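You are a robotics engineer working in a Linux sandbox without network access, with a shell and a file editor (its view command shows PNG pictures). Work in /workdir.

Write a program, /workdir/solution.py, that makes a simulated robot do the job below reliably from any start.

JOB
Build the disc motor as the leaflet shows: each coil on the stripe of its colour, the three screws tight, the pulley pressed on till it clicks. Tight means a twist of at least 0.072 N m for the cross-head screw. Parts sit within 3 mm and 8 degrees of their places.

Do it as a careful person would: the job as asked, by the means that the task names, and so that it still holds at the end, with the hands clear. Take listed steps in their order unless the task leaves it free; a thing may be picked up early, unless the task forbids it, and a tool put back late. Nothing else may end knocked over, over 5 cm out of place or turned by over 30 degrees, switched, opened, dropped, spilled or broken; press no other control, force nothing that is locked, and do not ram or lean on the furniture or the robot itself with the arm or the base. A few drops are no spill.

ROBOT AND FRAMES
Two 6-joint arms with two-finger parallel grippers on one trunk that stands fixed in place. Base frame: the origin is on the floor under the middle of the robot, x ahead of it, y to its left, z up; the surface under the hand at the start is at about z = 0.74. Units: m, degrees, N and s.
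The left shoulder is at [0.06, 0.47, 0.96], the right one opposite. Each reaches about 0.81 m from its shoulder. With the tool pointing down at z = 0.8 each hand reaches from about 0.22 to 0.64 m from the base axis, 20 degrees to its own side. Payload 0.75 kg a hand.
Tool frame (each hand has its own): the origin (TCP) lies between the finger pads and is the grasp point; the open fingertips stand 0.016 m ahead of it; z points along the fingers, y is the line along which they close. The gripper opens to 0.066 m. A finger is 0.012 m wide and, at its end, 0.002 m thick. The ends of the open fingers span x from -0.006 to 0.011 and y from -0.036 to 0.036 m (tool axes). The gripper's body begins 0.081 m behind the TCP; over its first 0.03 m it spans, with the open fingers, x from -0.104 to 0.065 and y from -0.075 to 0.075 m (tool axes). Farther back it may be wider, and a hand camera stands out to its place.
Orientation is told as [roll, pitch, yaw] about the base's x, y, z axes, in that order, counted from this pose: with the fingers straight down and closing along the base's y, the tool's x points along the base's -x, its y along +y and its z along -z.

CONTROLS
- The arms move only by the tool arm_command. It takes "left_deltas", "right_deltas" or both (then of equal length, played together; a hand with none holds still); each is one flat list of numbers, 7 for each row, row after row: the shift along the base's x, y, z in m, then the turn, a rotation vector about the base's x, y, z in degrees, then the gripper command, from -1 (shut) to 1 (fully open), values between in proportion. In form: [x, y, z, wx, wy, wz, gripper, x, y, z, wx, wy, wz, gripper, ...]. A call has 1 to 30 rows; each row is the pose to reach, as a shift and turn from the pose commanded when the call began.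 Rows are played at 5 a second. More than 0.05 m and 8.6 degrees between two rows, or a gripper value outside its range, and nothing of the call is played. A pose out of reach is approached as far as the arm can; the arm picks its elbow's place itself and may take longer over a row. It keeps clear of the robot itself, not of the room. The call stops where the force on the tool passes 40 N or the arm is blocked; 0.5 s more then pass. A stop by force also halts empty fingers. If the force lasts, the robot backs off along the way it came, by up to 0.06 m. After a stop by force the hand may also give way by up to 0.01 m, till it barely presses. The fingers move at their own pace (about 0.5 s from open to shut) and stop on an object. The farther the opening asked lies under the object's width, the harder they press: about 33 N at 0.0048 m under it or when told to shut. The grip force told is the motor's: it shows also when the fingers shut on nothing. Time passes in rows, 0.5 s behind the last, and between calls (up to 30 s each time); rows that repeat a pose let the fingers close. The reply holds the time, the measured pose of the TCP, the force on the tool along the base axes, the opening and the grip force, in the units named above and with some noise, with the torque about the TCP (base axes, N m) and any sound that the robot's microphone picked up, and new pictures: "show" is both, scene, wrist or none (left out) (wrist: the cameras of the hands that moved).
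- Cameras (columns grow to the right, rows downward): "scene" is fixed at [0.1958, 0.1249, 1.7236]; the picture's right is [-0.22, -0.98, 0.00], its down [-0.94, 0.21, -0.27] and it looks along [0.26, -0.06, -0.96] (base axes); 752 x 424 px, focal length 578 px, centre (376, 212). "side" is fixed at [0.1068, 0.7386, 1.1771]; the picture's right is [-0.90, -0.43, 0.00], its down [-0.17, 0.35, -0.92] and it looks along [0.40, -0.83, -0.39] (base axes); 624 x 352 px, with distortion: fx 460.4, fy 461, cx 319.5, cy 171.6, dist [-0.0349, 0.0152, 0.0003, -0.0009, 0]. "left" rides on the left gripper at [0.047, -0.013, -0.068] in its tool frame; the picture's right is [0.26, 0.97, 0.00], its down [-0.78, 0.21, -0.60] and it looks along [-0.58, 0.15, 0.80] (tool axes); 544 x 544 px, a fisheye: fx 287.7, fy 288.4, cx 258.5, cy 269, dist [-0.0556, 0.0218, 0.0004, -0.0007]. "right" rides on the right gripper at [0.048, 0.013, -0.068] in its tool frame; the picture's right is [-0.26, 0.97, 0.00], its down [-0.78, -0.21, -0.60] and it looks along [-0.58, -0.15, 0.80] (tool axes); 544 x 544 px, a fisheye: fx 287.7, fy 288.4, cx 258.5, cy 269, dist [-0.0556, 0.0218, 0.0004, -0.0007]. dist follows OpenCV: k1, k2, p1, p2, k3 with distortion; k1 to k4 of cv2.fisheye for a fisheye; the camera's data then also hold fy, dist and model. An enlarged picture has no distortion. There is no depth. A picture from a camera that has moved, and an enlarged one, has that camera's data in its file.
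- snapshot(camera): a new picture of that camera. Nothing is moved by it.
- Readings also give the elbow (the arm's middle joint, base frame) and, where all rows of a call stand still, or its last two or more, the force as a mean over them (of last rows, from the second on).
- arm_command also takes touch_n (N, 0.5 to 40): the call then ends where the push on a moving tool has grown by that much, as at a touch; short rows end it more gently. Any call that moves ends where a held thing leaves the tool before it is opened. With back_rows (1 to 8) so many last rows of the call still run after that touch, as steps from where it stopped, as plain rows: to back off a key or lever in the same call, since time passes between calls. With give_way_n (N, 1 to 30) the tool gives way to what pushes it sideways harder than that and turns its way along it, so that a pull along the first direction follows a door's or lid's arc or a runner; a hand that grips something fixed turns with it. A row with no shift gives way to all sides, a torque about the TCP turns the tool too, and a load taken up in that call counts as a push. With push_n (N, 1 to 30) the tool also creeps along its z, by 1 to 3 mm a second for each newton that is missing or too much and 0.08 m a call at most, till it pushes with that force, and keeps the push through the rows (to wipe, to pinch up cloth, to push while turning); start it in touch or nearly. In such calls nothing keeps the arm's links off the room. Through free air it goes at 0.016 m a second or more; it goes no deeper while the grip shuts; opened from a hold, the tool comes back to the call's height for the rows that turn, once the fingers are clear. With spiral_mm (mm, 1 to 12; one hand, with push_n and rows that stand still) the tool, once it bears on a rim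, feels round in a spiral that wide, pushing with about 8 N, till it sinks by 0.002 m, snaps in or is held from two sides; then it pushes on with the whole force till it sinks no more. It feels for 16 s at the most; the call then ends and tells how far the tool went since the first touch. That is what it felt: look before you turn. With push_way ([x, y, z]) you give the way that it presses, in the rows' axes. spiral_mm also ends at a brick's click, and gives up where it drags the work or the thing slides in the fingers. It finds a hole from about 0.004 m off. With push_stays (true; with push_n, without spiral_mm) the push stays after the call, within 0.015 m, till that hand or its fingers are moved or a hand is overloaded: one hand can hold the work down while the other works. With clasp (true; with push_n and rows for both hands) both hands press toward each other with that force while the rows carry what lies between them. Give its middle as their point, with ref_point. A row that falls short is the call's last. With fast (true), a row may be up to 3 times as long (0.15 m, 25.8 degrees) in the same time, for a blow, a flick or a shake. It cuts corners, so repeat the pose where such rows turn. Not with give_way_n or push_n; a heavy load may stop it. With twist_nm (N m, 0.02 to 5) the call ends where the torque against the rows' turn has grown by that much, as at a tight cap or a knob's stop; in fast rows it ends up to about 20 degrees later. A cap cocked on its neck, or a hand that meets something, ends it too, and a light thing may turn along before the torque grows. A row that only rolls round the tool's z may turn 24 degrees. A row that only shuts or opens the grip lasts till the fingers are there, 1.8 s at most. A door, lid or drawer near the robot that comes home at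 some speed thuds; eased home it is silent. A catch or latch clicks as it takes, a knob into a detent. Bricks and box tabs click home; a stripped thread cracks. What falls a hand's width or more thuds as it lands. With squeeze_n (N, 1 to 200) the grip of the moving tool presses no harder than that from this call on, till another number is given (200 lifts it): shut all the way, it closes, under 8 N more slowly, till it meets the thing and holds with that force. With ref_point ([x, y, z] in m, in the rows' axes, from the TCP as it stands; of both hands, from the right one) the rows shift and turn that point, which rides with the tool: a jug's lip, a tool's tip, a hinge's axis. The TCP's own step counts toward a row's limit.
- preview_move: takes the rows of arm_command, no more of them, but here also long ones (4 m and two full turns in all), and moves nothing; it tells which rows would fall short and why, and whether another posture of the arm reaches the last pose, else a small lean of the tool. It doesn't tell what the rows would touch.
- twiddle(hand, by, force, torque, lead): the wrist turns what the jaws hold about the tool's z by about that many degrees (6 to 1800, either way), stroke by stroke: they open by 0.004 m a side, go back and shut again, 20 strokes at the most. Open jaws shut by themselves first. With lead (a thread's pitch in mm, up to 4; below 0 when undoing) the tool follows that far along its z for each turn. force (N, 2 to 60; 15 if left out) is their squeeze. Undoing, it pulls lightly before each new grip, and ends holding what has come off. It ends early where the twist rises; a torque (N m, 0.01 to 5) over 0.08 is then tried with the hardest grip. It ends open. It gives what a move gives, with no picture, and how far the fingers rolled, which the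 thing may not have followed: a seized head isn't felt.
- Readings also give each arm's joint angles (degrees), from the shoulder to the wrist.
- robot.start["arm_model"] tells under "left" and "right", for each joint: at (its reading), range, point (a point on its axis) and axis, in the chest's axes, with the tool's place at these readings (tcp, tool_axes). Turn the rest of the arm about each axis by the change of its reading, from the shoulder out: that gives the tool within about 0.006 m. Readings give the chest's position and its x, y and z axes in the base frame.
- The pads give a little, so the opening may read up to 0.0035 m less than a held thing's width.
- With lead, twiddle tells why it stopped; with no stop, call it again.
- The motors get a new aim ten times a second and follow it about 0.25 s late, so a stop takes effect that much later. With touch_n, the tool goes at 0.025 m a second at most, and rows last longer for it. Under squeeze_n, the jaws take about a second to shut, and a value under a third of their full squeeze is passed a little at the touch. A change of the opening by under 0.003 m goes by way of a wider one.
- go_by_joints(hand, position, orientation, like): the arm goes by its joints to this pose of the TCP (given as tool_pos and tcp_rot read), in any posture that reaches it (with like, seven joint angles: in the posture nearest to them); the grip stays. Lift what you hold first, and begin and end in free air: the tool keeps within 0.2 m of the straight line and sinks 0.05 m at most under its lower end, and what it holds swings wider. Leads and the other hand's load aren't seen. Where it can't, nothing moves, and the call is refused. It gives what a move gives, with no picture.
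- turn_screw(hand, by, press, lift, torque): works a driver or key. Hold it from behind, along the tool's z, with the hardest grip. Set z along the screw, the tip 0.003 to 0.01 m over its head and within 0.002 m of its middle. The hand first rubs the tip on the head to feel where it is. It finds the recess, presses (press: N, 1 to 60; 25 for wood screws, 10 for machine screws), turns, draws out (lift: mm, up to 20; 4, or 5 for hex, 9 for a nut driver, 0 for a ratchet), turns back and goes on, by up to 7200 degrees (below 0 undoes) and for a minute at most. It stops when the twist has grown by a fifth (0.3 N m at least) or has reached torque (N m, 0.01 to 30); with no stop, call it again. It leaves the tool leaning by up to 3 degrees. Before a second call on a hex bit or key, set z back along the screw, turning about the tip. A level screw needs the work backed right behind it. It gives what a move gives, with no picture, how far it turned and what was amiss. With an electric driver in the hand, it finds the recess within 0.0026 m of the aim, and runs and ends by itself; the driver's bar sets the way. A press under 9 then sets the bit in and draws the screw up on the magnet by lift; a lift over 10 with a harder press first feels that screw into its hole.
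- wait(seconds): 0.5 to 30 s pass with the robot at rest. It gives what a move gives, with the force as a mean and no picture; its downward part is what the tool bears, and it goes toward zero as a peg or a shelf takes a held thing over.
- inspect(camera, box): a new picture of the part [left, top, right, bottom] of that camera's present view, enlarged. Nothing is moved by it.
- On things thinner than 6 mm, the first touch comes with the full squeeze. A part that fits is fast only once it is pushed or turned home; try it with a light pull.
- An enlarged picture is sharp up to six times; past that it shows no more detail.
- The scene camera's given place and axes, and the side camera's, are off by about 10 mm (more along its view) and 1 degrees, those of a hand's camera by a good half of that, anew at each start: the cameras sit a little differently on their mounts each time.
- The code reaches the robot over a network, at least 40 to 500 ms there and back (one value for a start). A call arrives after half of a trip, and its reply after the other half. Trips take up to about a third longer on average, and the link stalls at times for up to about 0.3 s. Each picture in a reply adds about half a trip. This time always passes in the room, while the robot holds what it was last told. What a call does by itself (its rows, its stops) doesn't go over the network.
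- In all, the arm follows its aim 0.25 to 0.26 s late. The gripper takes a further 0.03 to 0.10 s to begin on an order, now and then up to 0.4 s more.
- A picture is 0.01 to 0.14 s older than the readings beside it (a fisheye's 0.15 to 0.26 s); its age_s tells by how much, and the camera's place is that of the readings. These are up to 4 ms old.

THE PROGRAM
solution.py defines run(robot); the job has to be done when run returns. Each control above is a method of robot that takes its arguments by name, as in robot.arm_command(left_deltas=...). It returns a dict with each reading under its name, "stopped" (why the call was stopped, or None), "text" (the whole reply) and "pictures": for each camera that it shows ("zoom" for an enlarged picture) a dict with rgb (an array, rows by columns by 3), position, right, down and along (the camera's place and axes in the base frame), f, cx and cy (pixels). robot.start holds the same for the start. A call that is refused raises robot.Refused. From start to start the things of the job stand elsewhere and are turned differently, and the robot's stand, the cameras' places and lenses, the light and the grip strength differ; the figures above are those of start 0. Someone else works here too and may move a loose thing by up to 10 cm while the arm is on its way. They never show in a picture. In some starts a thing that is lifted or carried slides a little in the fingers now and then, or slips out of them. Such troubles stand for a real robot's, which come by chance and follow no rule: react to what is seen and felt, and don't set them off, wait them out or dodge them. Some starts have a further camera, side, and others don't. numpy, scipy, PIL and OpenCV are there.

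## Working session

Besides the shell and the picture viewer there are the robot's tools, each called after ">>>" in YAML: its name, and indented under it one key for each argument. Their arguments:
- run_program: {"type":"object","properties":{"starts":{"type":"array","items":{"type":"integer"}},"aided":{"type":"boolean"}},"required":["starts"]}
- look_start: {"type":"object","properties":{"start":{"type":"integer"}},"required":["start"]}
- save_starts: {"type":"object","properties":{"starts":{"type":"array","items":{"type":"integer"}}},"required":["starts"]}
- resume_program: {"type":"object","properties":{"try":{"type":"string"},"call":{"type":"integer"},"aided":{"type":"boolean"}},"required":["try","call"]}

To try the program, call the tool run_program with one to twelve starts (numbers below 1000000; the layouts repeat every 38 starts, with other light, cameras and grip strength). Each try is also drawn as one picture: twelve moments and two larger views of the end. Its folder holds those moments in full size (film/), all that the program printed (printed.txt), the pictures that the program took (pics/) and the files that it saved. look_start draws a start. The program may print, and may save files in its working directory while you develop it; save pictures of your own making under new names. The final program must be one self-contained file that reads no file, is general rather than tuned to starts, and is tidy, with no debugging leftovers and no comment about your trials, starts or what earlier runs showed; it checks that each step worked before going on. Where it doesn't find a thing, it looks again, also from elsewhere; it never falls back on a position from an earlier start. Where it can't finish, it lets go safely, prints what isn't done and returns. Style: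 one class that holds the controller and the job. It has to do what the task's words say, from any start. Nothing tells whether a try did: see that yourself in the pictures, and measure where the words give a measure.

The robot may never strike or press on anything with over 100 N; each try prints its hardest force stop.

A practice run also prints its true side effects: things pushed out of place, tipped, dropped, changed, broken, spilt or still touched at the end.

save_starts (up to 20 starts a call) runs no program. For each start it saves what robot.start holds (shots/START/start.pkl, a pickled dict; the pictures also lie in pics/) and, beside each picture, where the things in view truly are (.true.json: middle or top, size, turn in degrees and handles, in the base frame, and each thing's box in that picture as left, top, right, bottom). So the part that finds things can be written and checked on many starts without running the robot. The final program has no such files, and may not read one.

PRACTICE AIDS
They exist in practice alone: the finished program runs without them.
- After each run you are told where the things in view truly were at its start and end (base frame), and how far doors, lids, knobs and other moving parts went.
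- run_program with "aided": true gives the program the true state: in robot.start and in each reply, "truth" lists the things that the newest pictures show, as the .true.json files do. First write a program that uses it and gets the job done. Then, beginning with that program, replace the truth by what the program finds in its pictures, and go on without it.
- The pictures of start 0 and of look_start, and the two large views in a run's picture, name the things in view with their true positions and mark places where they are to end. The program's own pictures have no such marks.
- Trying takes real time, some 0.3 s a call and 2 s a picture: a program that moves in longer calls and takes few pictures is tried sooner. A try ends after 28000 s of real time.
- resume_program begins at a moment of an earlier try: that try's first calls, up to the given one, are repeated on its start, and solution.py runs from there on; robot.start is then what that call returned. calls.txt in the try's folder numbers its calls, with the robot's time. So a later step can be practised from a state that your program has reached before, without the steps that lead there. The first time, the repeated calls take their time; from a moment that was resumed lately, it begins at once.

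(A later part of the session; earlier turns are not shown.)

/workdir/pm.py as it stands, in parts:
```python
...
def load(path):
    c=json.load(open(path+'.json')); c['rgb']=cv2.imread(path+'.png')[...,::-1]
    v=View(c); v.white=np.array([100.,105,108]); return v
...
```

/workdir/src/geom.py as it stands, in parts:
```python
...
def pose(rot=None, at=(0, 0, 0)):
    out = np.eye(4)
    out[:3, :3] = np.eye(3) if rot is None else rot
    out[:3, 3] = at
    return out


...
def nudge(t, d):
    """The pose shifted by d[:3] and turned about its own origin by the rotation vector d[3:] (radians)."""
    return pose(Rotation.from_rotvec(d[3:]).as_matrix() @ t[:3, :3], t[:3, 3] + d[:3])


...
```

```bash
cd /workdir; cat > src/kin.py <<'E'


class Linkage:
    """An arm's geometry. Joints, in radians: azimuth, shoulder, elbow, forearm roll, wrist pitch, wrist roll."""

    AXES = np.eye(3)[[2, 1, 1, 0, 1, 0]]
    TOOL = np.array([[0.0, 0, 1], [0, 1, 0], [-1, 0, 0]])

    def __init__(self, model, chest):
        shoulder, elbow, wrist = (np.array(model["point"][k]) * 1000 for k in (1, 3, 5))
        self.shoulder = shoulder + chest
        self.links = np.linalg.norm([elbow - shoulder, wrist - elbow, np.array(model["tcp"]) * 1000 - wrist], axis=1)

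    def frames(self, q):
        """The tool's pose, and a point and the direction of each joint's axis."""
        rot, at, points, axes = np.eye(3), self.shoulder, [], []
        steps = Rotation.from_rotvec(self.AXES * np.asarray(q)[:, None]).as_matrix()
        for step, axis, link in zip(steps, self.AXES, (0, self.links[0], self.links[1], 0, 0, self.links[2])):
            points.append(at)
            axes.append(rot @ axis)
            rot = rot @ step
            at = at + rot[:, 0] * link
        return pose(rot @ self.TOOL, at), np.array(points), np.array(axes)

    def forward(self, q):
        return self.frames(q)[0]

    def stretch(self, tool):
        """How many mm the wrist lies inside the arm's full length."""
        return self.links[:2].sum() - np.linalg.norm(tool[:3, 3] - self.links[2] * tool[:3, 2] - self.shoulder)

    def joints(self, tool):
        a, b, c = self.links
        w = tool[:3, 3] - c * tool[:3, 2] - self.shoulder
        d = min(np.linalg.norm(w), a + b - 1e-3)
        azimuth = math.atan2(w[1], w[0])
        lift = -math.atan2(w[2], math.hypot(w[0], w[1])) - math.acos(np.clip((a * a + d * d - b * b) / (2 * a * d), -1, 1))
        elbow = math.acos(np.clip((d * d - a * a - b * b) / (2 * a * b), -1, 1))
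        ca, sa, ce, se = math.cos(azimuth), math.sin(azimuth), math.cos(lift + elbow), math.sin(lift + elbow)
        forearm = np.array([[ca * ce, -sa, ca * se], [sa * ce, ca, sa * se], [-se, 0, ce]])
        m = forearm.T @ tool[:3, :3] @ self.TOOL.T
        return np.array([azimuth, lift, elbow, math.atan2(m[1, 0], -m[2, 0]), math.acos(np.clip(m[0, 0], -1, 1)),
                         math.atan2(m[0, 1], m[0, 2])])
E
cat > an1.py <<'E'
from pm import *
exec(open('src/kin.py').read())
import pickle,glob,sys
np.set_printoptions(precision=2,suppress=True,linewidth=170)
R0=np.diag([-1.,1,-1])
def rd(r,h): return pose(Rotation.from_euler('xyz',r[h+'_tcp_rot'],degrees=True).as_matrix()@R0,np.array(r[h+'_tool_pos'])*1000)
if __name__=='__main__':
  for run in sorted(glob.glob('runs/006*')):
    L=pickle.load(open(run+'/log.pkl','rb')); st=L[-1][2]
    for h in ('right','left'):
        K=Linkage(st['arm_model'][h],np.array(st['chest position'])*1000)
        cmd=rd(st,h); q0=K.joints(cmd); rows=[]
        if run[-1]=='3': print(K.links,np.degrees(q0),st[h+'_joint angles'])
        for name,k,r,_ in L[:-1]:
            if name=='arm_command' and h+'_deltas' in k:
                D=np.array(k[h+'_deltas']).reshape(-1,7); c0=cmd
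                path=[K.joints(nudge(c0,np.r_[d[:3]*1000,np.radians(d[3:6])])) for d in np.r_[np.zeros((1,7)),D]]
                cmd=nudge(c0,np.r_[D[-1,:3]*1000,np.radians(D[-1,3:6])])
                dq=np.diff(path,axis=0); dq=dq[np.abs(dq).sum(1)>1e-9]
                q=K.joints(rd(r,h))
                if len(dq): rows.append(np.degrees(np.r_[K.joints(cmd)-q,dq[-1],q]))
                if run[-1]=='4' and h=='right' and len(dq): print(rows[-1][:6],rows[-1][6:12],rows[-1][12:].round(0))
        A=np.array(rows)
        print(run,h,'+',np.array([np.median(A[A[:,6+j]>.3,j]) for j in range(6)]),'-',np.array([np.median(A[A[:,6+j]<-.3,j]) for j in range(6)]))
E
python3 an1.py 2>&1 | grep -v -i warn
```

```text
[305.89 299.99 199.72] [ 42.33 -65.01  70.27  -0.04  85.58  42.03] [42.3, 13.7, 0.0, 81.5, 0.0, 85.6, 42.0]
runs/006_start3 right + [-0.17  0.54 -0.07 -0.28  0.04 -0.24] - [ 0.2  -0.87 -0.86 -0.52 -0.33  0.05]
[305.87 299.99 199.73] [-51.62 -63.71  70.94   0.03  83.77 -51.52] [51.6, 15.1, 0.0, 82.1, 0.0, 83.9, 51.4]
runs/006_start3 left + [-0.35 -0.59  0.42  0.92 -0.76 -0.45] - [-0.2  -1.42  0.53  0.94 -0.19 -0.99]
[-0.24 -0.88  0.67  0.84 -0.57 -0.52] [ 1.05 -1.87  3.84 -1.51 -3.67  9.26] [ 49. -63.  83.  -4.  63.  88.]
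[-0.19  0.51 -0.53 -0.14 -0.11 -0.33] [ -3.68   0.77  -0.67   2.99   0.02 -12.14] [ 31. -65.  86.   9.  56.  29.]
[-0.29  0.63 -0.62 -0.05 -0.05 -0.45] [-0.07  0.15 -0.22  0.01  0.08 -0.07] [ 31. -65.  86.   9.  56.  30.]
[-0.24  0.81 -0.82 -0.14  0.09 -0.23] [-0.07  0.15 -0.22  0.01  0.08 -0.07] [ 31. -65.  86.   9.  56.  29.]
[-0.21  0.95 -0.9  -0.1   0.26 -0.28] [-0.07  0.15 -0.22  0.01  0.08 -0.07] [ 31. -65.  86.   9.  56.  29.]
[-0.18  0.82 -0.8  -0.12  0.28 -0.24] [-0.07  0.15 -0.22  0.01  0.08 -0.07] [ 31. -65.  86.   9.  56.  29.]
[-0.09  0.65 -0.52 -0.13  0.16 -0.16] [ 0.07 -0.15  0.22 -0.01 -0.08  0.07] [ 31. -65.  86.   9.  56.  29.]
[-0.03  0.49 -0.28 -0.13  0.08 -0.11] [ 0.07 -0.15  0.22 -0.01 -0.08  0.07] [ 31. -65.  86.   9.  56.  29.]
[ 0.05  0.34 -0.09 -0.15  0.02 -0.02] [ 0.07 -0.15  0.22 -0.01 -0.08  0.07] [ 31. -65.  86.   9.  56.  29.]
[ 0.11  0.21  0.07 -0.16 -0.01  0.04] [ 0.07 -0.15  0.22 -0.01 -0.08  0.07] [ 31. -65.  86.   9.  56.  29.]
[ 0.13  0.12 -0.04 -0.25  0.09  0.11] [ 0.   -0.07 -0.1  -0.02  0.17  0.03] [ 31. -65.  86.   9.  56.  29.]
[ 0.14  0.07 -0.19 -0.27  0.29  0.15] [ 0.   -0.07 -0.11 -0.02  0.17  0.03] [ 31. -65.  86.   9.  56.  29.]
[ 0.11 -0.   -0.26 -0.21  0.15  0.16] [ 0.   -0.07 -0.11 -0.02  0.17  0.03] [ 31. -65.  86.   9.  56.  29.]
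[ 0.13 -0.02 -0.43 -0.28  0.25  0.21] [ 0.   -0.07 -0.11 -0.02  0.17  0.03] [ 31. -65.  86.   9.  56.  29.]
[ 0.13  0.05 -0.31 -0.27  0.06  0.18] [ 0.    0.07  0.11  0.02 -0.17 -0.03] [ 31. -65.  86.   9.  56.  29.]
[ 0.13  0.12 -0.2  -0.25 -0.12  0.15] [ 0.    0.07  0.11  0.02 -0.17 -0.03] [ 31. -65.  86.   9.  56.  29.]
[ 0.12  0.15 -0.05 -0.19 -0.07  0.04] [ 0.    0.07  0.11  0.02 -0.17 -0.03] [ 31. -65.  86.   9.  56.  29.]
[ 0.11  0.19  0.06 -0.22 -0.07  0.05] [ 0.    0.07  0.1   0.02 -0.17 -0.03] [ 31. -65.  86.   9.  56.  29.]
[-0.09  0.87 -1.05 -0.22  0.37 -0.09] [-0.45  1.03 -1.55  0.06  0.58 -0.4 ] [ 30. -62.  82.   9.  57.  28.]
[ 0.26 -0.82  0.26 -0.35 -0.1   0.31] [ 0.47 -1.    1.49 -0.07 -0.54  0.44] [ 31. -64.  85.   9.  56.  29.]
[ 0.26 -0.78  0.54 -0.36 -0.26  0.2 ] [ 0.52 -0.97  1.4  -0.09 -0.49  0.5 ] [ 32. -67.  89.   9.  55.  30.]
[-0.22  0.68 -0.73 -0.11  0.35 -0.27] [-0.49  0.99 -1.46  0.08  0.53 -0.46] [ 31. -65.  86.   9.  56.  29.]
[ 0.26  0.78 -0.9  -0.36  0.36  0.22] [ 0.76  0.64 -0.96 -0.23  0.22  0.9 ] [ 33. -63.  84.   8.  56.  32.]
[-0.16 -0.61 -0.   -0.09  0.05 -0.22] [-0.79 -0.61  0.9   0.23 -0.18 -0.93] [ 31. -64.  86.   9.  56.  29.]
[-0.08 -0.67  0.08 -0.19  0.05 -0.08] [-0.83 -0.56  0.82  0.24 -0.13 -0.97] [ 29. -65.  88.  10.  55.  26.]
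[ 0.14  0.87 -0.99 -0.38  0.34  0.22] [ 0.8   0.6  -0.88 -0.24  0.16  0.94] [ 31. -65.  87.   9.  56.  29.]
[ 0.12 -0.39 -0.83 -0.35  0.37  0.09] [ 0.   -0.4  -0.77 -0.1   1.15  0.2 ] [ 31. -65.  84.   9.  59.  30.]
[ 0.07  0.83 -0.02 -0.07  0.06 -0.19] [ 0.    0.44  0.71  0.11 -1.14 -0.21] [ 31. -65.  86.   9.  56.  29.]
[ 0.09  0.8   0.01 -0.05  0.08 -0.28] [ 0.    0.51  0.62  0.13 -1.12 -0.22] [ 31. -64.  88.   9.  52.  29.]
[ 0.12 -0.66 -0.86 -0.41  0.29  0.31] [ 0.   -0.47 -0.68 -0.12  1.14  0.21] [ 31. -64.  87.   9.  56.  29.]
[-0.54  0.21 -0.3   0.85 -0.35 -0.56] [ 4.61  4.76 -7.58 -2.6   4.26  8.55] [ 65. -49.  64. -13.  64.  93.]
[-0.02  0.73 -1.07  0.15  0.43 -0.41] [ -4.95   1.29  -3.07   1.93   3.16 -11.12] [ 39. -52.  63.   1.  69.  35.]
[ 0.15  0.71 -1.04 -0.36  0.36  0.01] [-2.26  4.05 -3.68 -0.78  4.48 -2.84] [ 34. -45.  57.   0.  78.  28.]
[ 0.08 -0.85  0.22 -1.01 -0.67  0.77] [-0.75 -2.79  5.38  0.11 -6.77 -7.06] [ 33. -56.  79.  -2.  52.   2.]
[ 0.04  0.77 -0.97  0.01  0.22  0.25] [ 3.54  1.84 -3.03  1.75  2.86  6.5 ] [ 52. -52.  70.   1.  66.  38.]
[-0.44 -0.65  0.62  0.37 -0.24 -0.18] [-1.14 -3.44  3.79 -0.16  1.98  4.67] [ 49. -65.  86.  -1.  73.  58.]
[ 0.23 -4.43  8.43 -0.74 -6.29 -0.44] [-0.68  5.35 -9.68  1.29  4.59 -7.95] [ 38. -19.  15.  10.  85. -91.]
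[ 0.28 -1.3   0.51 -1.32 -1.01  0.99] [-0.28 -2.35  3.36 -0.15 -1.04  6.99] [ 36. -50.  69.  10.  60. -31.]
[ 0.34  0.24 -0.09 -1.08 -0.62  0.51] [-1.08  2.6  -6.33 -2.23  7.52  4.6 ] [ 32. -45.  49.  -2.  88.  -8.]
[ 0.43 -1.05  0.92 -1.01 -0.84  1.07] [ 4.48 -3.41  7.25 -0.17 -6.62  3.89] [ 47. -63.  87.  -0.  58.   4.]
[ 0.15  0.94 -1.32 -0.57  0.51  0.56] [ 2.4   5.31 -8.93  0.52  4.69  2.75] [ 55. -50.  65.   1.  69.  14.]
[-0.3   0.41 -0.34  0.67 -0.09 -0.  ] [-0.79  0.4  -0.69  0.61  1.64  6.76] [ 52. -47.  58.  -0.  84.  71.]
[ 0.1   0.51 -0.71 -0.09  0.12 -0.23] [ -2.92   1.74  -3.66   0.45  -0.04 -10.6 ] [ 40. -42.  48.  -1.  82.  29.]
[ 0.73 -2.06  2.12 -1.68 -2.08  1.28] [ 0.8  -1.2   1.69 -0.15 -1.71 -6.57] [ 49. -53.  64.  -6.  68. -35.]
[ 0.48  0.34 -0.29 -0.53 -0.16  0.55] [ 0.18  0.83 -0.76  1.3   1.22  7.02] [ 52. -48.  59.  -3.  78.  18.]
[-0.09 -0.83  0.06 -0.67 -0.12  0.73] [-1.21 -3.28  5.82 -1.54 -7.77  2.8 ] [ 49. -58.  77.  -6.  55.  25.]
[ 0.54  0.68 -0.65 -0.81 -0.14  1.03] [ 2.17  0.81 -1.07  1.6   1.1  -6.24] [ 55. -58.  76.  -1.  57.   6.]
[ 0.53  0.38 -0.78 -0.7   0.3   0.61] [ -1.57  14.41 -22.8    1.06  14.23  -2.43] [ 52. -32.  38.   2.  81.   0.]
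[-0.35  0.09 -0.43  0.83  0.04 -0.24] [-0.03  1.16 -1.99 -0.89  0.9   7.71] [ 51. -27.  30.  -7.  78.  85.]
[ 0.1  -1.23 -0.29  0.01  0.31 -0.11] [ 1.24 -1.04  0.66  1.23 -0.1  -6.2 ] [ 59. -36.  43.  -0.  72.  49.]
[ 0.29 -0.    0.78 -0.86 -0.51  0.34] [-5.25 -1.44  0.23 -0.38  1.85 -4.54] [ 10. -95. 104.   2.  80.  10.]
runs/006_start4 right + [ 0.2   0.68  0.24 -0.14  0.13  0.24] - [-0.05 -0.82 -0.76 -0.36 -0.42 -0.09]
runs/006_start4 left + [-0.26 -0.44  0.16  1.19 -0.98 -0.27] - [-0.14 -1.02  0.44  0.86 -0.3  -0.74]
runs/006_start5 right + [ 0.2   0.72 -0.4  -0.45  0.59  0.31] - [ 0.18 -0.66 -1.36 -0.61  0.06  0.12]
runs/006_start5 left + [-0.19 -0.58 -0.55  0.96 -0.64 -0.14] - [-0.3  -1.16  0.21  0.6  -0.26 -0.87]
runs/006_start9 right + [ 0.23  0.47  0.23 -0.52 -0.07  0.44] - [ 0.17 -0.97 -0.46 -1.11 -0.31  0.1 ]
runs/006_start9 left + [-0.14  0.51  0.21  1.15  0.49 -0.38] - [-0.28 -1.08 -1.47  0.72 -0.67 -0.26]
```

```bash
cd /workdir && ls && ls src runs && wc -l src/*.py *.py
```

```text
an1.py
bp.pkl
bp2.pkl
devlib.py
e1.py
e2.py
e3.py
lay.py
mont.py
pics
pm.py
runs
shots
solution.py
src
start0
t1.py
t2.py
t3.py
t4.py
v
runs:
002_start0
004_start0
005_start0
006_start3
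006_start4
006_start5
006_start9

src:
fit.py
geom.py
kin.py
paint.py
   89 src/fit.py
  230 src/geom.py
   43 src/kin.py
   29 src/paint.py
   24 an1.py
   60 devlib.py
   26 e1.py
   46 e2.py
   35 e3.py
    9 lay.py
   15 mont.py
   99 pm.py
   95 solution.py
   16 t1.py
   14 t2.py
   19 t3.py
   26 t4.py
  875 total
```

```bash
cd /workdir && cat src/geom.py src/paint.py src/fit.py src/kin.py
```

```text
import math

import cv2
import numpy as np
from scipy.optimize import least_squares
from scipy.spatial.transform import Rotation

# Lengths are in mm, angles in degrees unless a name says otherwise; poses are 4 x 4 matrices.

UP = np.array([0.0, 0.0, 1.0])


def unit(v):
    v = np.asarray(v, float)
    return v / np.maximum(np.linalg.norm(v, axis=-1, keepdims=True), 1e-12)


def turn(axis, degrees):
    return Rotation.from_rotvec(unit(axis) * math.radians(degrees)).as_matrix()


def pose(rot=None, at=(0, 0, 0)):
    out = np.eye(4)
    out[:3, :3] = np.eye(3) if rot is None else rot
    out[:3, 3] = at
    return out


def inv(t):
    return pose(t[:3, :3].T, -t[:3, :3].T @ t[:3, 3])


def apply(t, points):
    return np.asarray(points, float) @ t[:3, :3].T + t[:3, 3]


def shifted(t, by):
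    return pose(t[:3, :3], t[:3, 3] + by)


def nudge(t, d):
    """The pose shifted by d[:3] and turned about its own origin by the rotation vector d[3:] (radians)."""
    return pose(Rotation.from_rotvec(d[3:]).as_matrix() @ t[:3, :3], t[:3, 3] + d[:3])


def gap(a, b):
    """The six numbers d for which nudge(b, d) is a."""
    return np.r_[a[:3, 3] - b[:3, 3], Rotation.from_matrix(a[:3, :3] @ b[:3, :3].T).as_rotvec()]


def angle(a, b):
    return math.degrees(math.acos(np.clip(unit(a) @ unit(b), -1, 1)))


def swing(a, b):
    """The least rotation that takes direction a to direction b."""
    axis = np.cross(unit(a), unit(b))
    if np.linalg.norm(axis) < 1e-9:
        axis = np.cross(a, (0.3, 0.8, 0.5))
    return turn(axis, angle(a, b))


def heading(v):
    return math.degrees(math.atan2(v[1], v[0]))


def polar(radius, degrees, z=0.0):
    return np.array([radius * math.cos(math.radians(degrees)), radius * math.sin(math.radians(degrees)), z])


def wrap(degrees, period=360.0):
    return (degrees + period / 2) % period - period / 2


def firmness(shift, degrees):
    """Information matrix for a pose that is known to the given spreads (one number or one for each axis)."""
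    return np.diag(np.r_[np.ones(3) / np.square(shift), np.ones(3) / np.square(np.radians(degrees))])


class View:
    """A picture with its lens and the place of its camera."""

    def __init__(self, picture):
        self.rgb = np.ascontiguousarray(picture["rgb"])
        u, _, vt = np.linalg.svd(np.c_[picture["right"], picture["down"], picture["along"]])
        self.told = pose(u @ vt, np.array(picture["position"]) * 1000)
        self.at = self.told
        self.focal = np.array([picture["f"], picture.get("fy", picture["f"])], float)
        self.centre = np.array([picture["cx"], picture["cy"]], float) - 0.5
        self.fisheye = picture.get("model") == "fisheye"
        self.dist = np.r_[picture.get("dist", []), np.zeros(5)][:5]
        self.size = np.array(self.rgb.shape[1::-1])
        self.soft = cv2.GaussianBlur(self.rgb.astype(np.float32), (0, 0), 0.8)

    def bend(self, r):
        k = self.dist
        if self.fisheye:
            return r * (1 + r ** 2 * (k[0] + r ** 2 * (k[1] + r ** 2 * (k[2] + r ** 2 * k[3]))))
        return r * (1 + np.minimum(r, 1.5) ** 2 * (k[0] + np.minimum(r, 1.5) ** 2 * k[1]))

    def project(self, points):
        c = (np.asarray(points, float) - self.at[:3, 3]) @ self.at[:3, :3]
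        side = np.maximum(np.hypot(c[..., 0], c[..., 1]), 1e-9)
        r = np.arctan2(side, c[..., 2]) if self.fisheye else side / np.maximum(c[..., 2], 1e-3)
        return c[..., :2] * (self.bend(r) / side)[..., None] * self.focal + self.centre

    def rays(self, pixels):
        q = (np.asarray(pixels, float) - self.centre) / self.focal
        seen = np.maximum(np.linalg.norm(q, axis=-1), 1e-9)
        r = seen
        for _ in range(6):
            r = r * seen / self.bend(r)
        theta = r if self.fisheye else np.arctan(r)
        local = np.concatenate([q * (np.sin(theta) / seen)[..., None], np.cos(theta)[..., None]], -1)
        return local @ self.at[:3, :3].T

    def on_level(self, pixels, z):
        d = self.rays(pixels)
        return self.at[:3, 3] + d * ((z - self.at[2, 3]) / np.minimum(d[..., 2], -1e-3))[..., None]

    def holds(self, pixels, margin=2):
        ok = np.all((pixels >= margin) & (pixels <= self.size - 1 - margin), axis=-1)
        if self.fisheye:
            ok &= np.linalg.norm(pixels - self.centre, axis=-1) < self.focal[0] - margin
        return ok

    def colours(self, pixels, image=None):
        p = np.asarray(pixels, np.float32)
        return cv2.remap(self.soft if image is None else image, p[..., 0], p[..., 1], cv2.INTER_LINEAR,
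                         borderMode=cv2.BORDER_REPLICATE)


def ring(radius, z, n=32, at=(0, 0)):
    a = np.arange(n) * 2 * np.pi / n
    return np.c_[at[0] + radius * np.cos(a), at[1] + radius * np.sin(a), np.full(n, float(z))]


def oblong(x0, x1, y0, y1, z):
    return np.array([[x0, y0, z], [x1, y0, z], [x1, y1, z], [x0, y1, z]], float)


class Shape:
    """A surface built of lofted rings, with the edges that a picture of it may show."""

    def __init__(self):
        self.faces, self.face_paint = np.zeros((0, 3, 3)), np.zeros(0, int)
        self.ends, self.normals = np.zeros((0, 2, 3)), np.zeros((0, 2, 3))
        self.paints, self.sharp = np.zeros((0, 2), int), np.zeros(0, bool)

    def add_edges(self, a, b, n1, n2, paints, sharp):
        keep = np.linalg.norm(a - b, axis=1) > 1e-6
        self.ends = np.r_[self.ends, np.stack([a, b], 1)[keep]]
        self.normals = np.r_[self.normals, np.stack([n1, n2], 1)[keep]]
        self.paints = np.r_[self.paints, np.tile(paints, (keep.sum(), 1))]
        self.sharp = np.r_[self.sharp, np.broadcast_to(sharp, keep.shape)[keep]]

    def loft(self, rings, paints, place=np.eye(4), quiet=()):
        """Rings run anticlockwise, from the underside round the outside to the top; quiet ones show only in outline."""
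        v = apply(place, np.array(rings, float))
        w = np.roll(v, -1, axis=1)
        normal = unit(np.cross(w[1:] - v[:-1], v[1:] - w[:-1]))
        paints = np.broadcast_to(paints, len(v) - 1)
        for k, paint in enumerate(paints):
            faces = np.r_[np.stack([v[k], w[k], w[k + 1]], 1), np.stack([v[k], w[k + 1], v[k + 1]], 1)]
            area = np.linalg.norm(np.cross(faces[:, 1] - faces[:, 0], faces[:, 2] - faces[:, 0]), axis=1)
            self.faces = np.r_[self.faces, faces[area > 1e-6]]
            self.face_paint = np.r_[self.face_paint, np.full((area > 1e-6).sum(), paint)]
            before = np.roll(normal[k], 1, axis=0)
            bend = (before * normal[k]).sum(1)
            if bend.min() < 0.99999:
                self.add_edges(v[k], v[k + 1], before, normal[k], (paint, paint), bend < 0.5)
        for k in range(len(v)):
            lo, hi = max(k - 1, 0), min(k, len(v) - 2)
            self.add_edges(v[k], w[k], normal[hi], normal[lo], (paints[hi], paints[lo]), k not in quiet)
        return self

    def lathe(self, profile, paints, n=32, at=(0, 0), quiet=()):
        return self.loft([ring(r, z, n, at) for r, z in profile], paints, quiet=quiet)

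    def patch(self, corners, paint, around, place=np.eye(4)):
        """A flat mark on a surface that faces up."""
        v = apply(place, corners)
        up = np.tile(place[:3, 2], (4, 1))
        self.faces = np.r_[self.faces, [v[[0, 1, 2]], v[[0, 2, 3]]]]
        self.face_paint = np.r_[self.face_paint, paint, paint]
        self.add_edges(v, np.roll(v, -1, axis=0), up, up, (paint, around), True)
        return self

    def join(self, other, place=np.eye(4), edges=True):
        self.faces = np.r_[self.faces, apply(place, other.faces)]
        self.face_paint = np.r_[self.face_paint, other.face_paint]
        if edges:
            self.ends = np.r_[self.ends, apply(place, other.ends)]
            self.normals = np.r_[self.normals, other.normals @ place[:3, :3].T]
            self.paints = np.r_[self.paints, other.paints]
            self.sharp = np.r_[self.sharp, other.sharp]
        return self

    def outline(self, eye, step):
        """Points about a step apart on the edges that face the eye, as edge numbers and shares of their length."""
        sight = unit(eye - self.ends.mean(1))
        facing = np.einsum("ikj,ij->ik", self.normals, sight)
        rim = facing[:, 0] * facing[:, 1] < 0
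        used = np.flatnonzero(rim | (self.sharp & (facing.min(1) > 0.08)))
        span = np.linalg.norm(np.cross(self.ends[used, 1] - self.ends[used, 0], sight[used]), axis=1)
        run = np.r_[0, np.cumsum(span)]
        marks = np.arange(step / 2, run[-1], step)
        k = np.searchsorted(run, marks) - 1
        return used[k], (marks - run[k]) / span[k], rim[used[k]]


def cast(faces, eye, rays):
    """For each ray from the eye, the distance to the first face that it meets, and that face's number."""
    a, b, c = (faces[:, k] - eye for k in range(3))
    normal = np.cross(b - a, c - a)
    level = (a * normal).sum(1)
    front = np.flatnonzero(level < 0)
    if not len(front) or not len(rays):
        return np.full(len(rays), np.inf), np.zeros(len(rays), int)
    a, b, c, normal, level = a[front], b[front], c[front], normal[front], level[front]
    d = rays.astype(np.float32)
    inside = np.ones((len(d), len(front)), bool)
    for p, q in ((a, b), (b, c), (c, a)):
        inside &= d @ unit(np.cross(p, q)).T.astype(np.float32) <= 1e-7
    i, j = np.nonzero(inside)
    reach = level[j] / np.minimum((rays[i] * normal[j]).sum(1), -1e-12)
    order = np.argsort(-reach)
    far, hit = np.full(len(d), np.inf), np.zeros(len(d), int)
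    far[i[order]], hit[i[order]] = reach[order], front[j[order]]
    return far, hit


GREY, RED, YELLOW, BLUE, ORANGE, BRASS, DARK, WIRE, PLAIN, GREEN = range(10)


def ramp(x, lo, hi):
    return np.clip((x - lo) / (hi - lo), 0, 1)


def paint_fits(rgb, wanted):
    """For each wanted paint, how well colours (1 is the board's grey) suit it, from 0 to 1. GREY suits all."""
    r, g, b = rgb[..., 0], rgb[..., 1], rgb[..., 2]
    top = np.maximum(np.maximum(r, g), b) + 0.05
    rules = {
        GREY: lambda: 1.0,
        RED: lambda: ramp((r - g) / top, 0.2, 0.42) * ramp((g - b) / top, 0.22, 0.1),
        YELLOW: lambda: ramp((g - b) / top, 0.15, 0.4) * ramp(g / (r + 0.02), 0.62, 0.72) * ramp(r / (g + 0.02), 0.8, 0.95),
        BLUE: lambda: ramp((b - g) / top, 0.12, 0.3) * ramp((b - r) / top, 0.2, 0.4),
        ORANGE: lambda: ramp((r - g) / top, 0.22, 0.36) * ramp((g - b) / top, 0.12, 0.22),
        BRASS: lambda: ramp((g - b) / top, 0.15, 0.35),
        DARK: lambda: ramp(top, 0.95, 0.65) * ramp((g - r) / top, 0.45, 0.25),
        WIRE: lambda: ramp((g - b) / top, 0.05, 0.2),
        PLAIN: lambda: ramp((top - np.minimum(np.minimum(r, g), b)) / top, 0.42, 0.25),
        GREEN: lambda: ramp((g - r) / top, 0.3, 0.5) * ramp((b - r) / top, 0.2, 0.4) * ramp((b - g) / top, 0.25, 0.1),
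    }
    out = np.ones((len(rules),) + r.shape, np.float32)
    for paint in wanted:
        out[paint] = rules[paint]()
    return out


class Trace:
    """The edges of a shape as one view should show them, each with the steps in colour found across it."""

    def __init__(self, shape, at, view, search, count, screens=None):
        self.view = view
        eye = apply(inv(at), view.at[:3, 3])
        edge, share, _ = shape.outline(eye, 0.7)
        tips = apply(at, shape.ends[edge])
        points = tips[:, 0] + share[:, None] * (tips[:, 1] - tips[:, 0])
        pixels = view.project(points)
        keep = np.flatnonzero(view.holds(pixels, 4))
        keep = keep[np.linspace(0, len(keep) - 1, min(len(keep), int(1.6 * count))).astype(int)]
        faces = apply(at, shape.faces)
        faces = faces if screens is None else np.r_[faces, screens]
        sight = points[keep] - view.at[:3, 3]
        far = np.linalg.norm(sight, axis=1)
        keep = keep[cast(faces, view.at[:3, 3], sight / far[:, None])[0] > far - 0.6]
        self.edge, self.share, self.pixels = edge[keep], share[keep], pixels[keep]
        self.local = apply(inv(at), points[keep])
        self.count = len(keep)
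        if self.count < 8:
            self.count = 0
            return
        along = unit(view.project(points[keep] + 0.05 * unit(tips[keep, 1] - tips[keep, 0])) - self.pixels)
        self.across = np.c_[along[:, 1], -along[:, 0]]
        offsets = np.arange(-search - 4, search + 5)
        grid = self.pixels[:, None] + offsets[None, :, None] * self.across[:, None]
        profile = sum(view.colours(grid + k * along[:, None]) for k in (-1.5, 0, 1.5)) / 3
        slope = (profile[:, 2:] - profile[:, :-2]) / np.sqrt((profile[:, 1:-1].mean(2, keepdims=True) + 25) / 125)
        grey = slope.mean(2)
        step = np.sqrt(grey ** 2 + 2 * ((slope - grey[..., None]) ** 2).mean(2))
        left, mid, right = step[:, 2:-4], step[:, 3:-3], step[:, 4:-2]
        peak = (mid >= left) & (mid > right)
        self.found = offsets[4:-4] + np.where(peak, 0.5 * (left - right) / np.minimum(left - 2 * mid + right, -1e-6), 0)
        self.strength = np.where(peak, mid ** 2 / (mid ** 2 + 64), 0)
        self.strength *= self.plausible(shape, eye, profile)

    def plausible(self, shape, eye, profile):
        """How well the colours on the two sides of each step suit the paints on the two sides of the edge."""
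        facing = np.einsum("ikj,ij->ik", shape.normals[self.edge], eye - self.local) > 0
        paints = np.where(facing, shape.paints[self.edge], GREY)
        fits = paint_fits(profile / self.view.white, set(paints.flat))
        rows = np.arange(self.count)
        odds = fits[paints[:, 0], rows, 7:-1] * fits[paints[:, 1], rows, 1:-7]
        return 0.15 + 0.85 * odds

    def offsets(self, at):
        return ((self.view.project(apply(at, self.local)) - self.pixels) * self.across).sum(1)

    def match(self, offsets, spread):
        """Where each point should move to along its normal, and how sure that is."""
        pull = self.strength * np.exp(-0.5 * ((self.found - offsets[:, None]) / spread) ** 2)
        total = pull.sum(1)
        return (pull * self.found).sum(1) / np.maximum(total, 1e-9) - offsets, total / (total + 0.15)

    def support(self, at, spread=1.0):
        pull = self.strength * np.exp(-0.5 * ((self.found - self.offsets(at)[:, None]) / spread) ** 2)
        return pull.max(1)

    def slopes(self, at):
        points = apply(at, self.local)
        here = self.view.project(points)
        d = np.stack([((self.view.project(points + 0.01 * e) - here) * self.across).sum(1) for e in np.eye(3)], 1) * 100
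        return np.c_[d, np.cross(points - at[:3, 3], d)]


class Fit:
    """The pose at which a shape's edges lie on those in the views, searched from a guess and held by a prior."""

    def __init__(self, shape, guess, views, firm, searches=(10, 4), count=300, screens=None, prior=None):
        prior = guess if prior is None else prior
        self.at, self.score, self.count, self.info = guess, 0.0, 0, np.zeros((6, 6))
        for search in searches:
            traces = [t for t in (Trace(shape, self.at, v, search, count, screens) for v in views) if t.count]
            if not traces:
                return
            for spread in np.geomspace(search / 2, max(0.8, search / 8), 7):
                info, push = np.zeros((6, 6)), np.zeros(6)
                for trace in traces:
                    miss, weight = trace.match(trace.offsets(self.at), spread)
                    slopes = trace.slopes(self.at)
                    weighted = slopes.T * weight * min(1.0, 120 / trace.count) / spread ** 2
                    info += weighted @ slopes
                    push += weighted @ miss
                self.at = nudge(self.at, np.linalg.solve(info + firm, push + firm @ gap(prior, self.at)))
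        support = np.concatenate([t.support(self.at) for t in traces])
        self.score, self.count, self.info, self.traces = support.mean(), len(support), info, traces


class Linkage:
    """An arm's geometry. Joints, in radians: azimuth, shoulder, elbow, forearm roll, wrist pitch, wrist roll."""

    AXES = np.eye(3)[[2, 1, 1, 0, 1, 0]]
    TOOL = np.array([[0.0, 0, 1], [0, 1, 0], [-1, 0, 0]])

    def __init__(self, model, chest):
        shoulder, elbow, wrist = (np.array(model["point"][k]) * 1000 for k in (1, 3, 5))
        self.shoulder = shoulder + chest
        self.links = np.linalg.norm([elbow - shoulder, wrist - elbow, np.array(model["tcp"]) * 1000 - wrist], axis=1)

    def frames(self, q):
        """The tool's pose, and a point and the direction of each joint's axis."""
        rot, at, points, axes = np.eye(3), self.shoulder, [], []
        steps = Rotation.from_rotvec(self.AXES * np.asarray(q)[:, None]).as_matrix()
        for step, axis, link in zip(steps, self.AXES, (0, self.links[0], self.links[1], 0, 0, self.links[2])):
            points.append(at)
            axes.append(rot @ axis)
            rot = rot @ step
            at = at + rot[:, 0] * link
        return pose(rot @ self.TOOL, at), np.array(points), np.array(axes)

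    def forward(self, q):
        return self.frames(q)[0]

    def stretch(self, tool):
        """How many mm the wrist lies inside the arm's full length."""
        return self.links[:2].sum() - np.linalg.norm(tool[:3, 3] - self.links[2] * tool[:3, 2] - self.shoulder)

    def joints(self, tool):
        a, b, c = self.links
        w = tool[:3, 3] - c * tool[:3, 2] - self.shoulder
        d = min(np.linalg.norm(w), a + b - 1e-3)
        azimuth = math.atan2(w[1], w[0])
        lift = -math.atan2(w[2], math.hypot(w[0], w[1])) - math.acos(np.clip((a * a + d * d - b * b) / (2 * a * d), -1, 1))
        elbow = math.acos(np.clip((d * d - a * a - b * b) / (2 * a * b), -1, 1))
        ca, sa, ce, se = math.cos(azimuth), math.sin(azimuth), math.cos(lift + elbow), math.sin(lift + elbow)
        forearm = np.array([[ca * ce, -sa, ca * se], [sa * ce, ca, sa * se], [-se, 0, ce]])
        m = forearm.T @ tool[:3, :3] @ self.TOOL.T
        return np.array([azimuth, lift, elbow, math.atan2(m[1, 0], -m[2, 0]), math.acos(np.clip(m[0, 0], -1, 1)),
                         math.atan2(m[0, 1], m[0, 2])])
```

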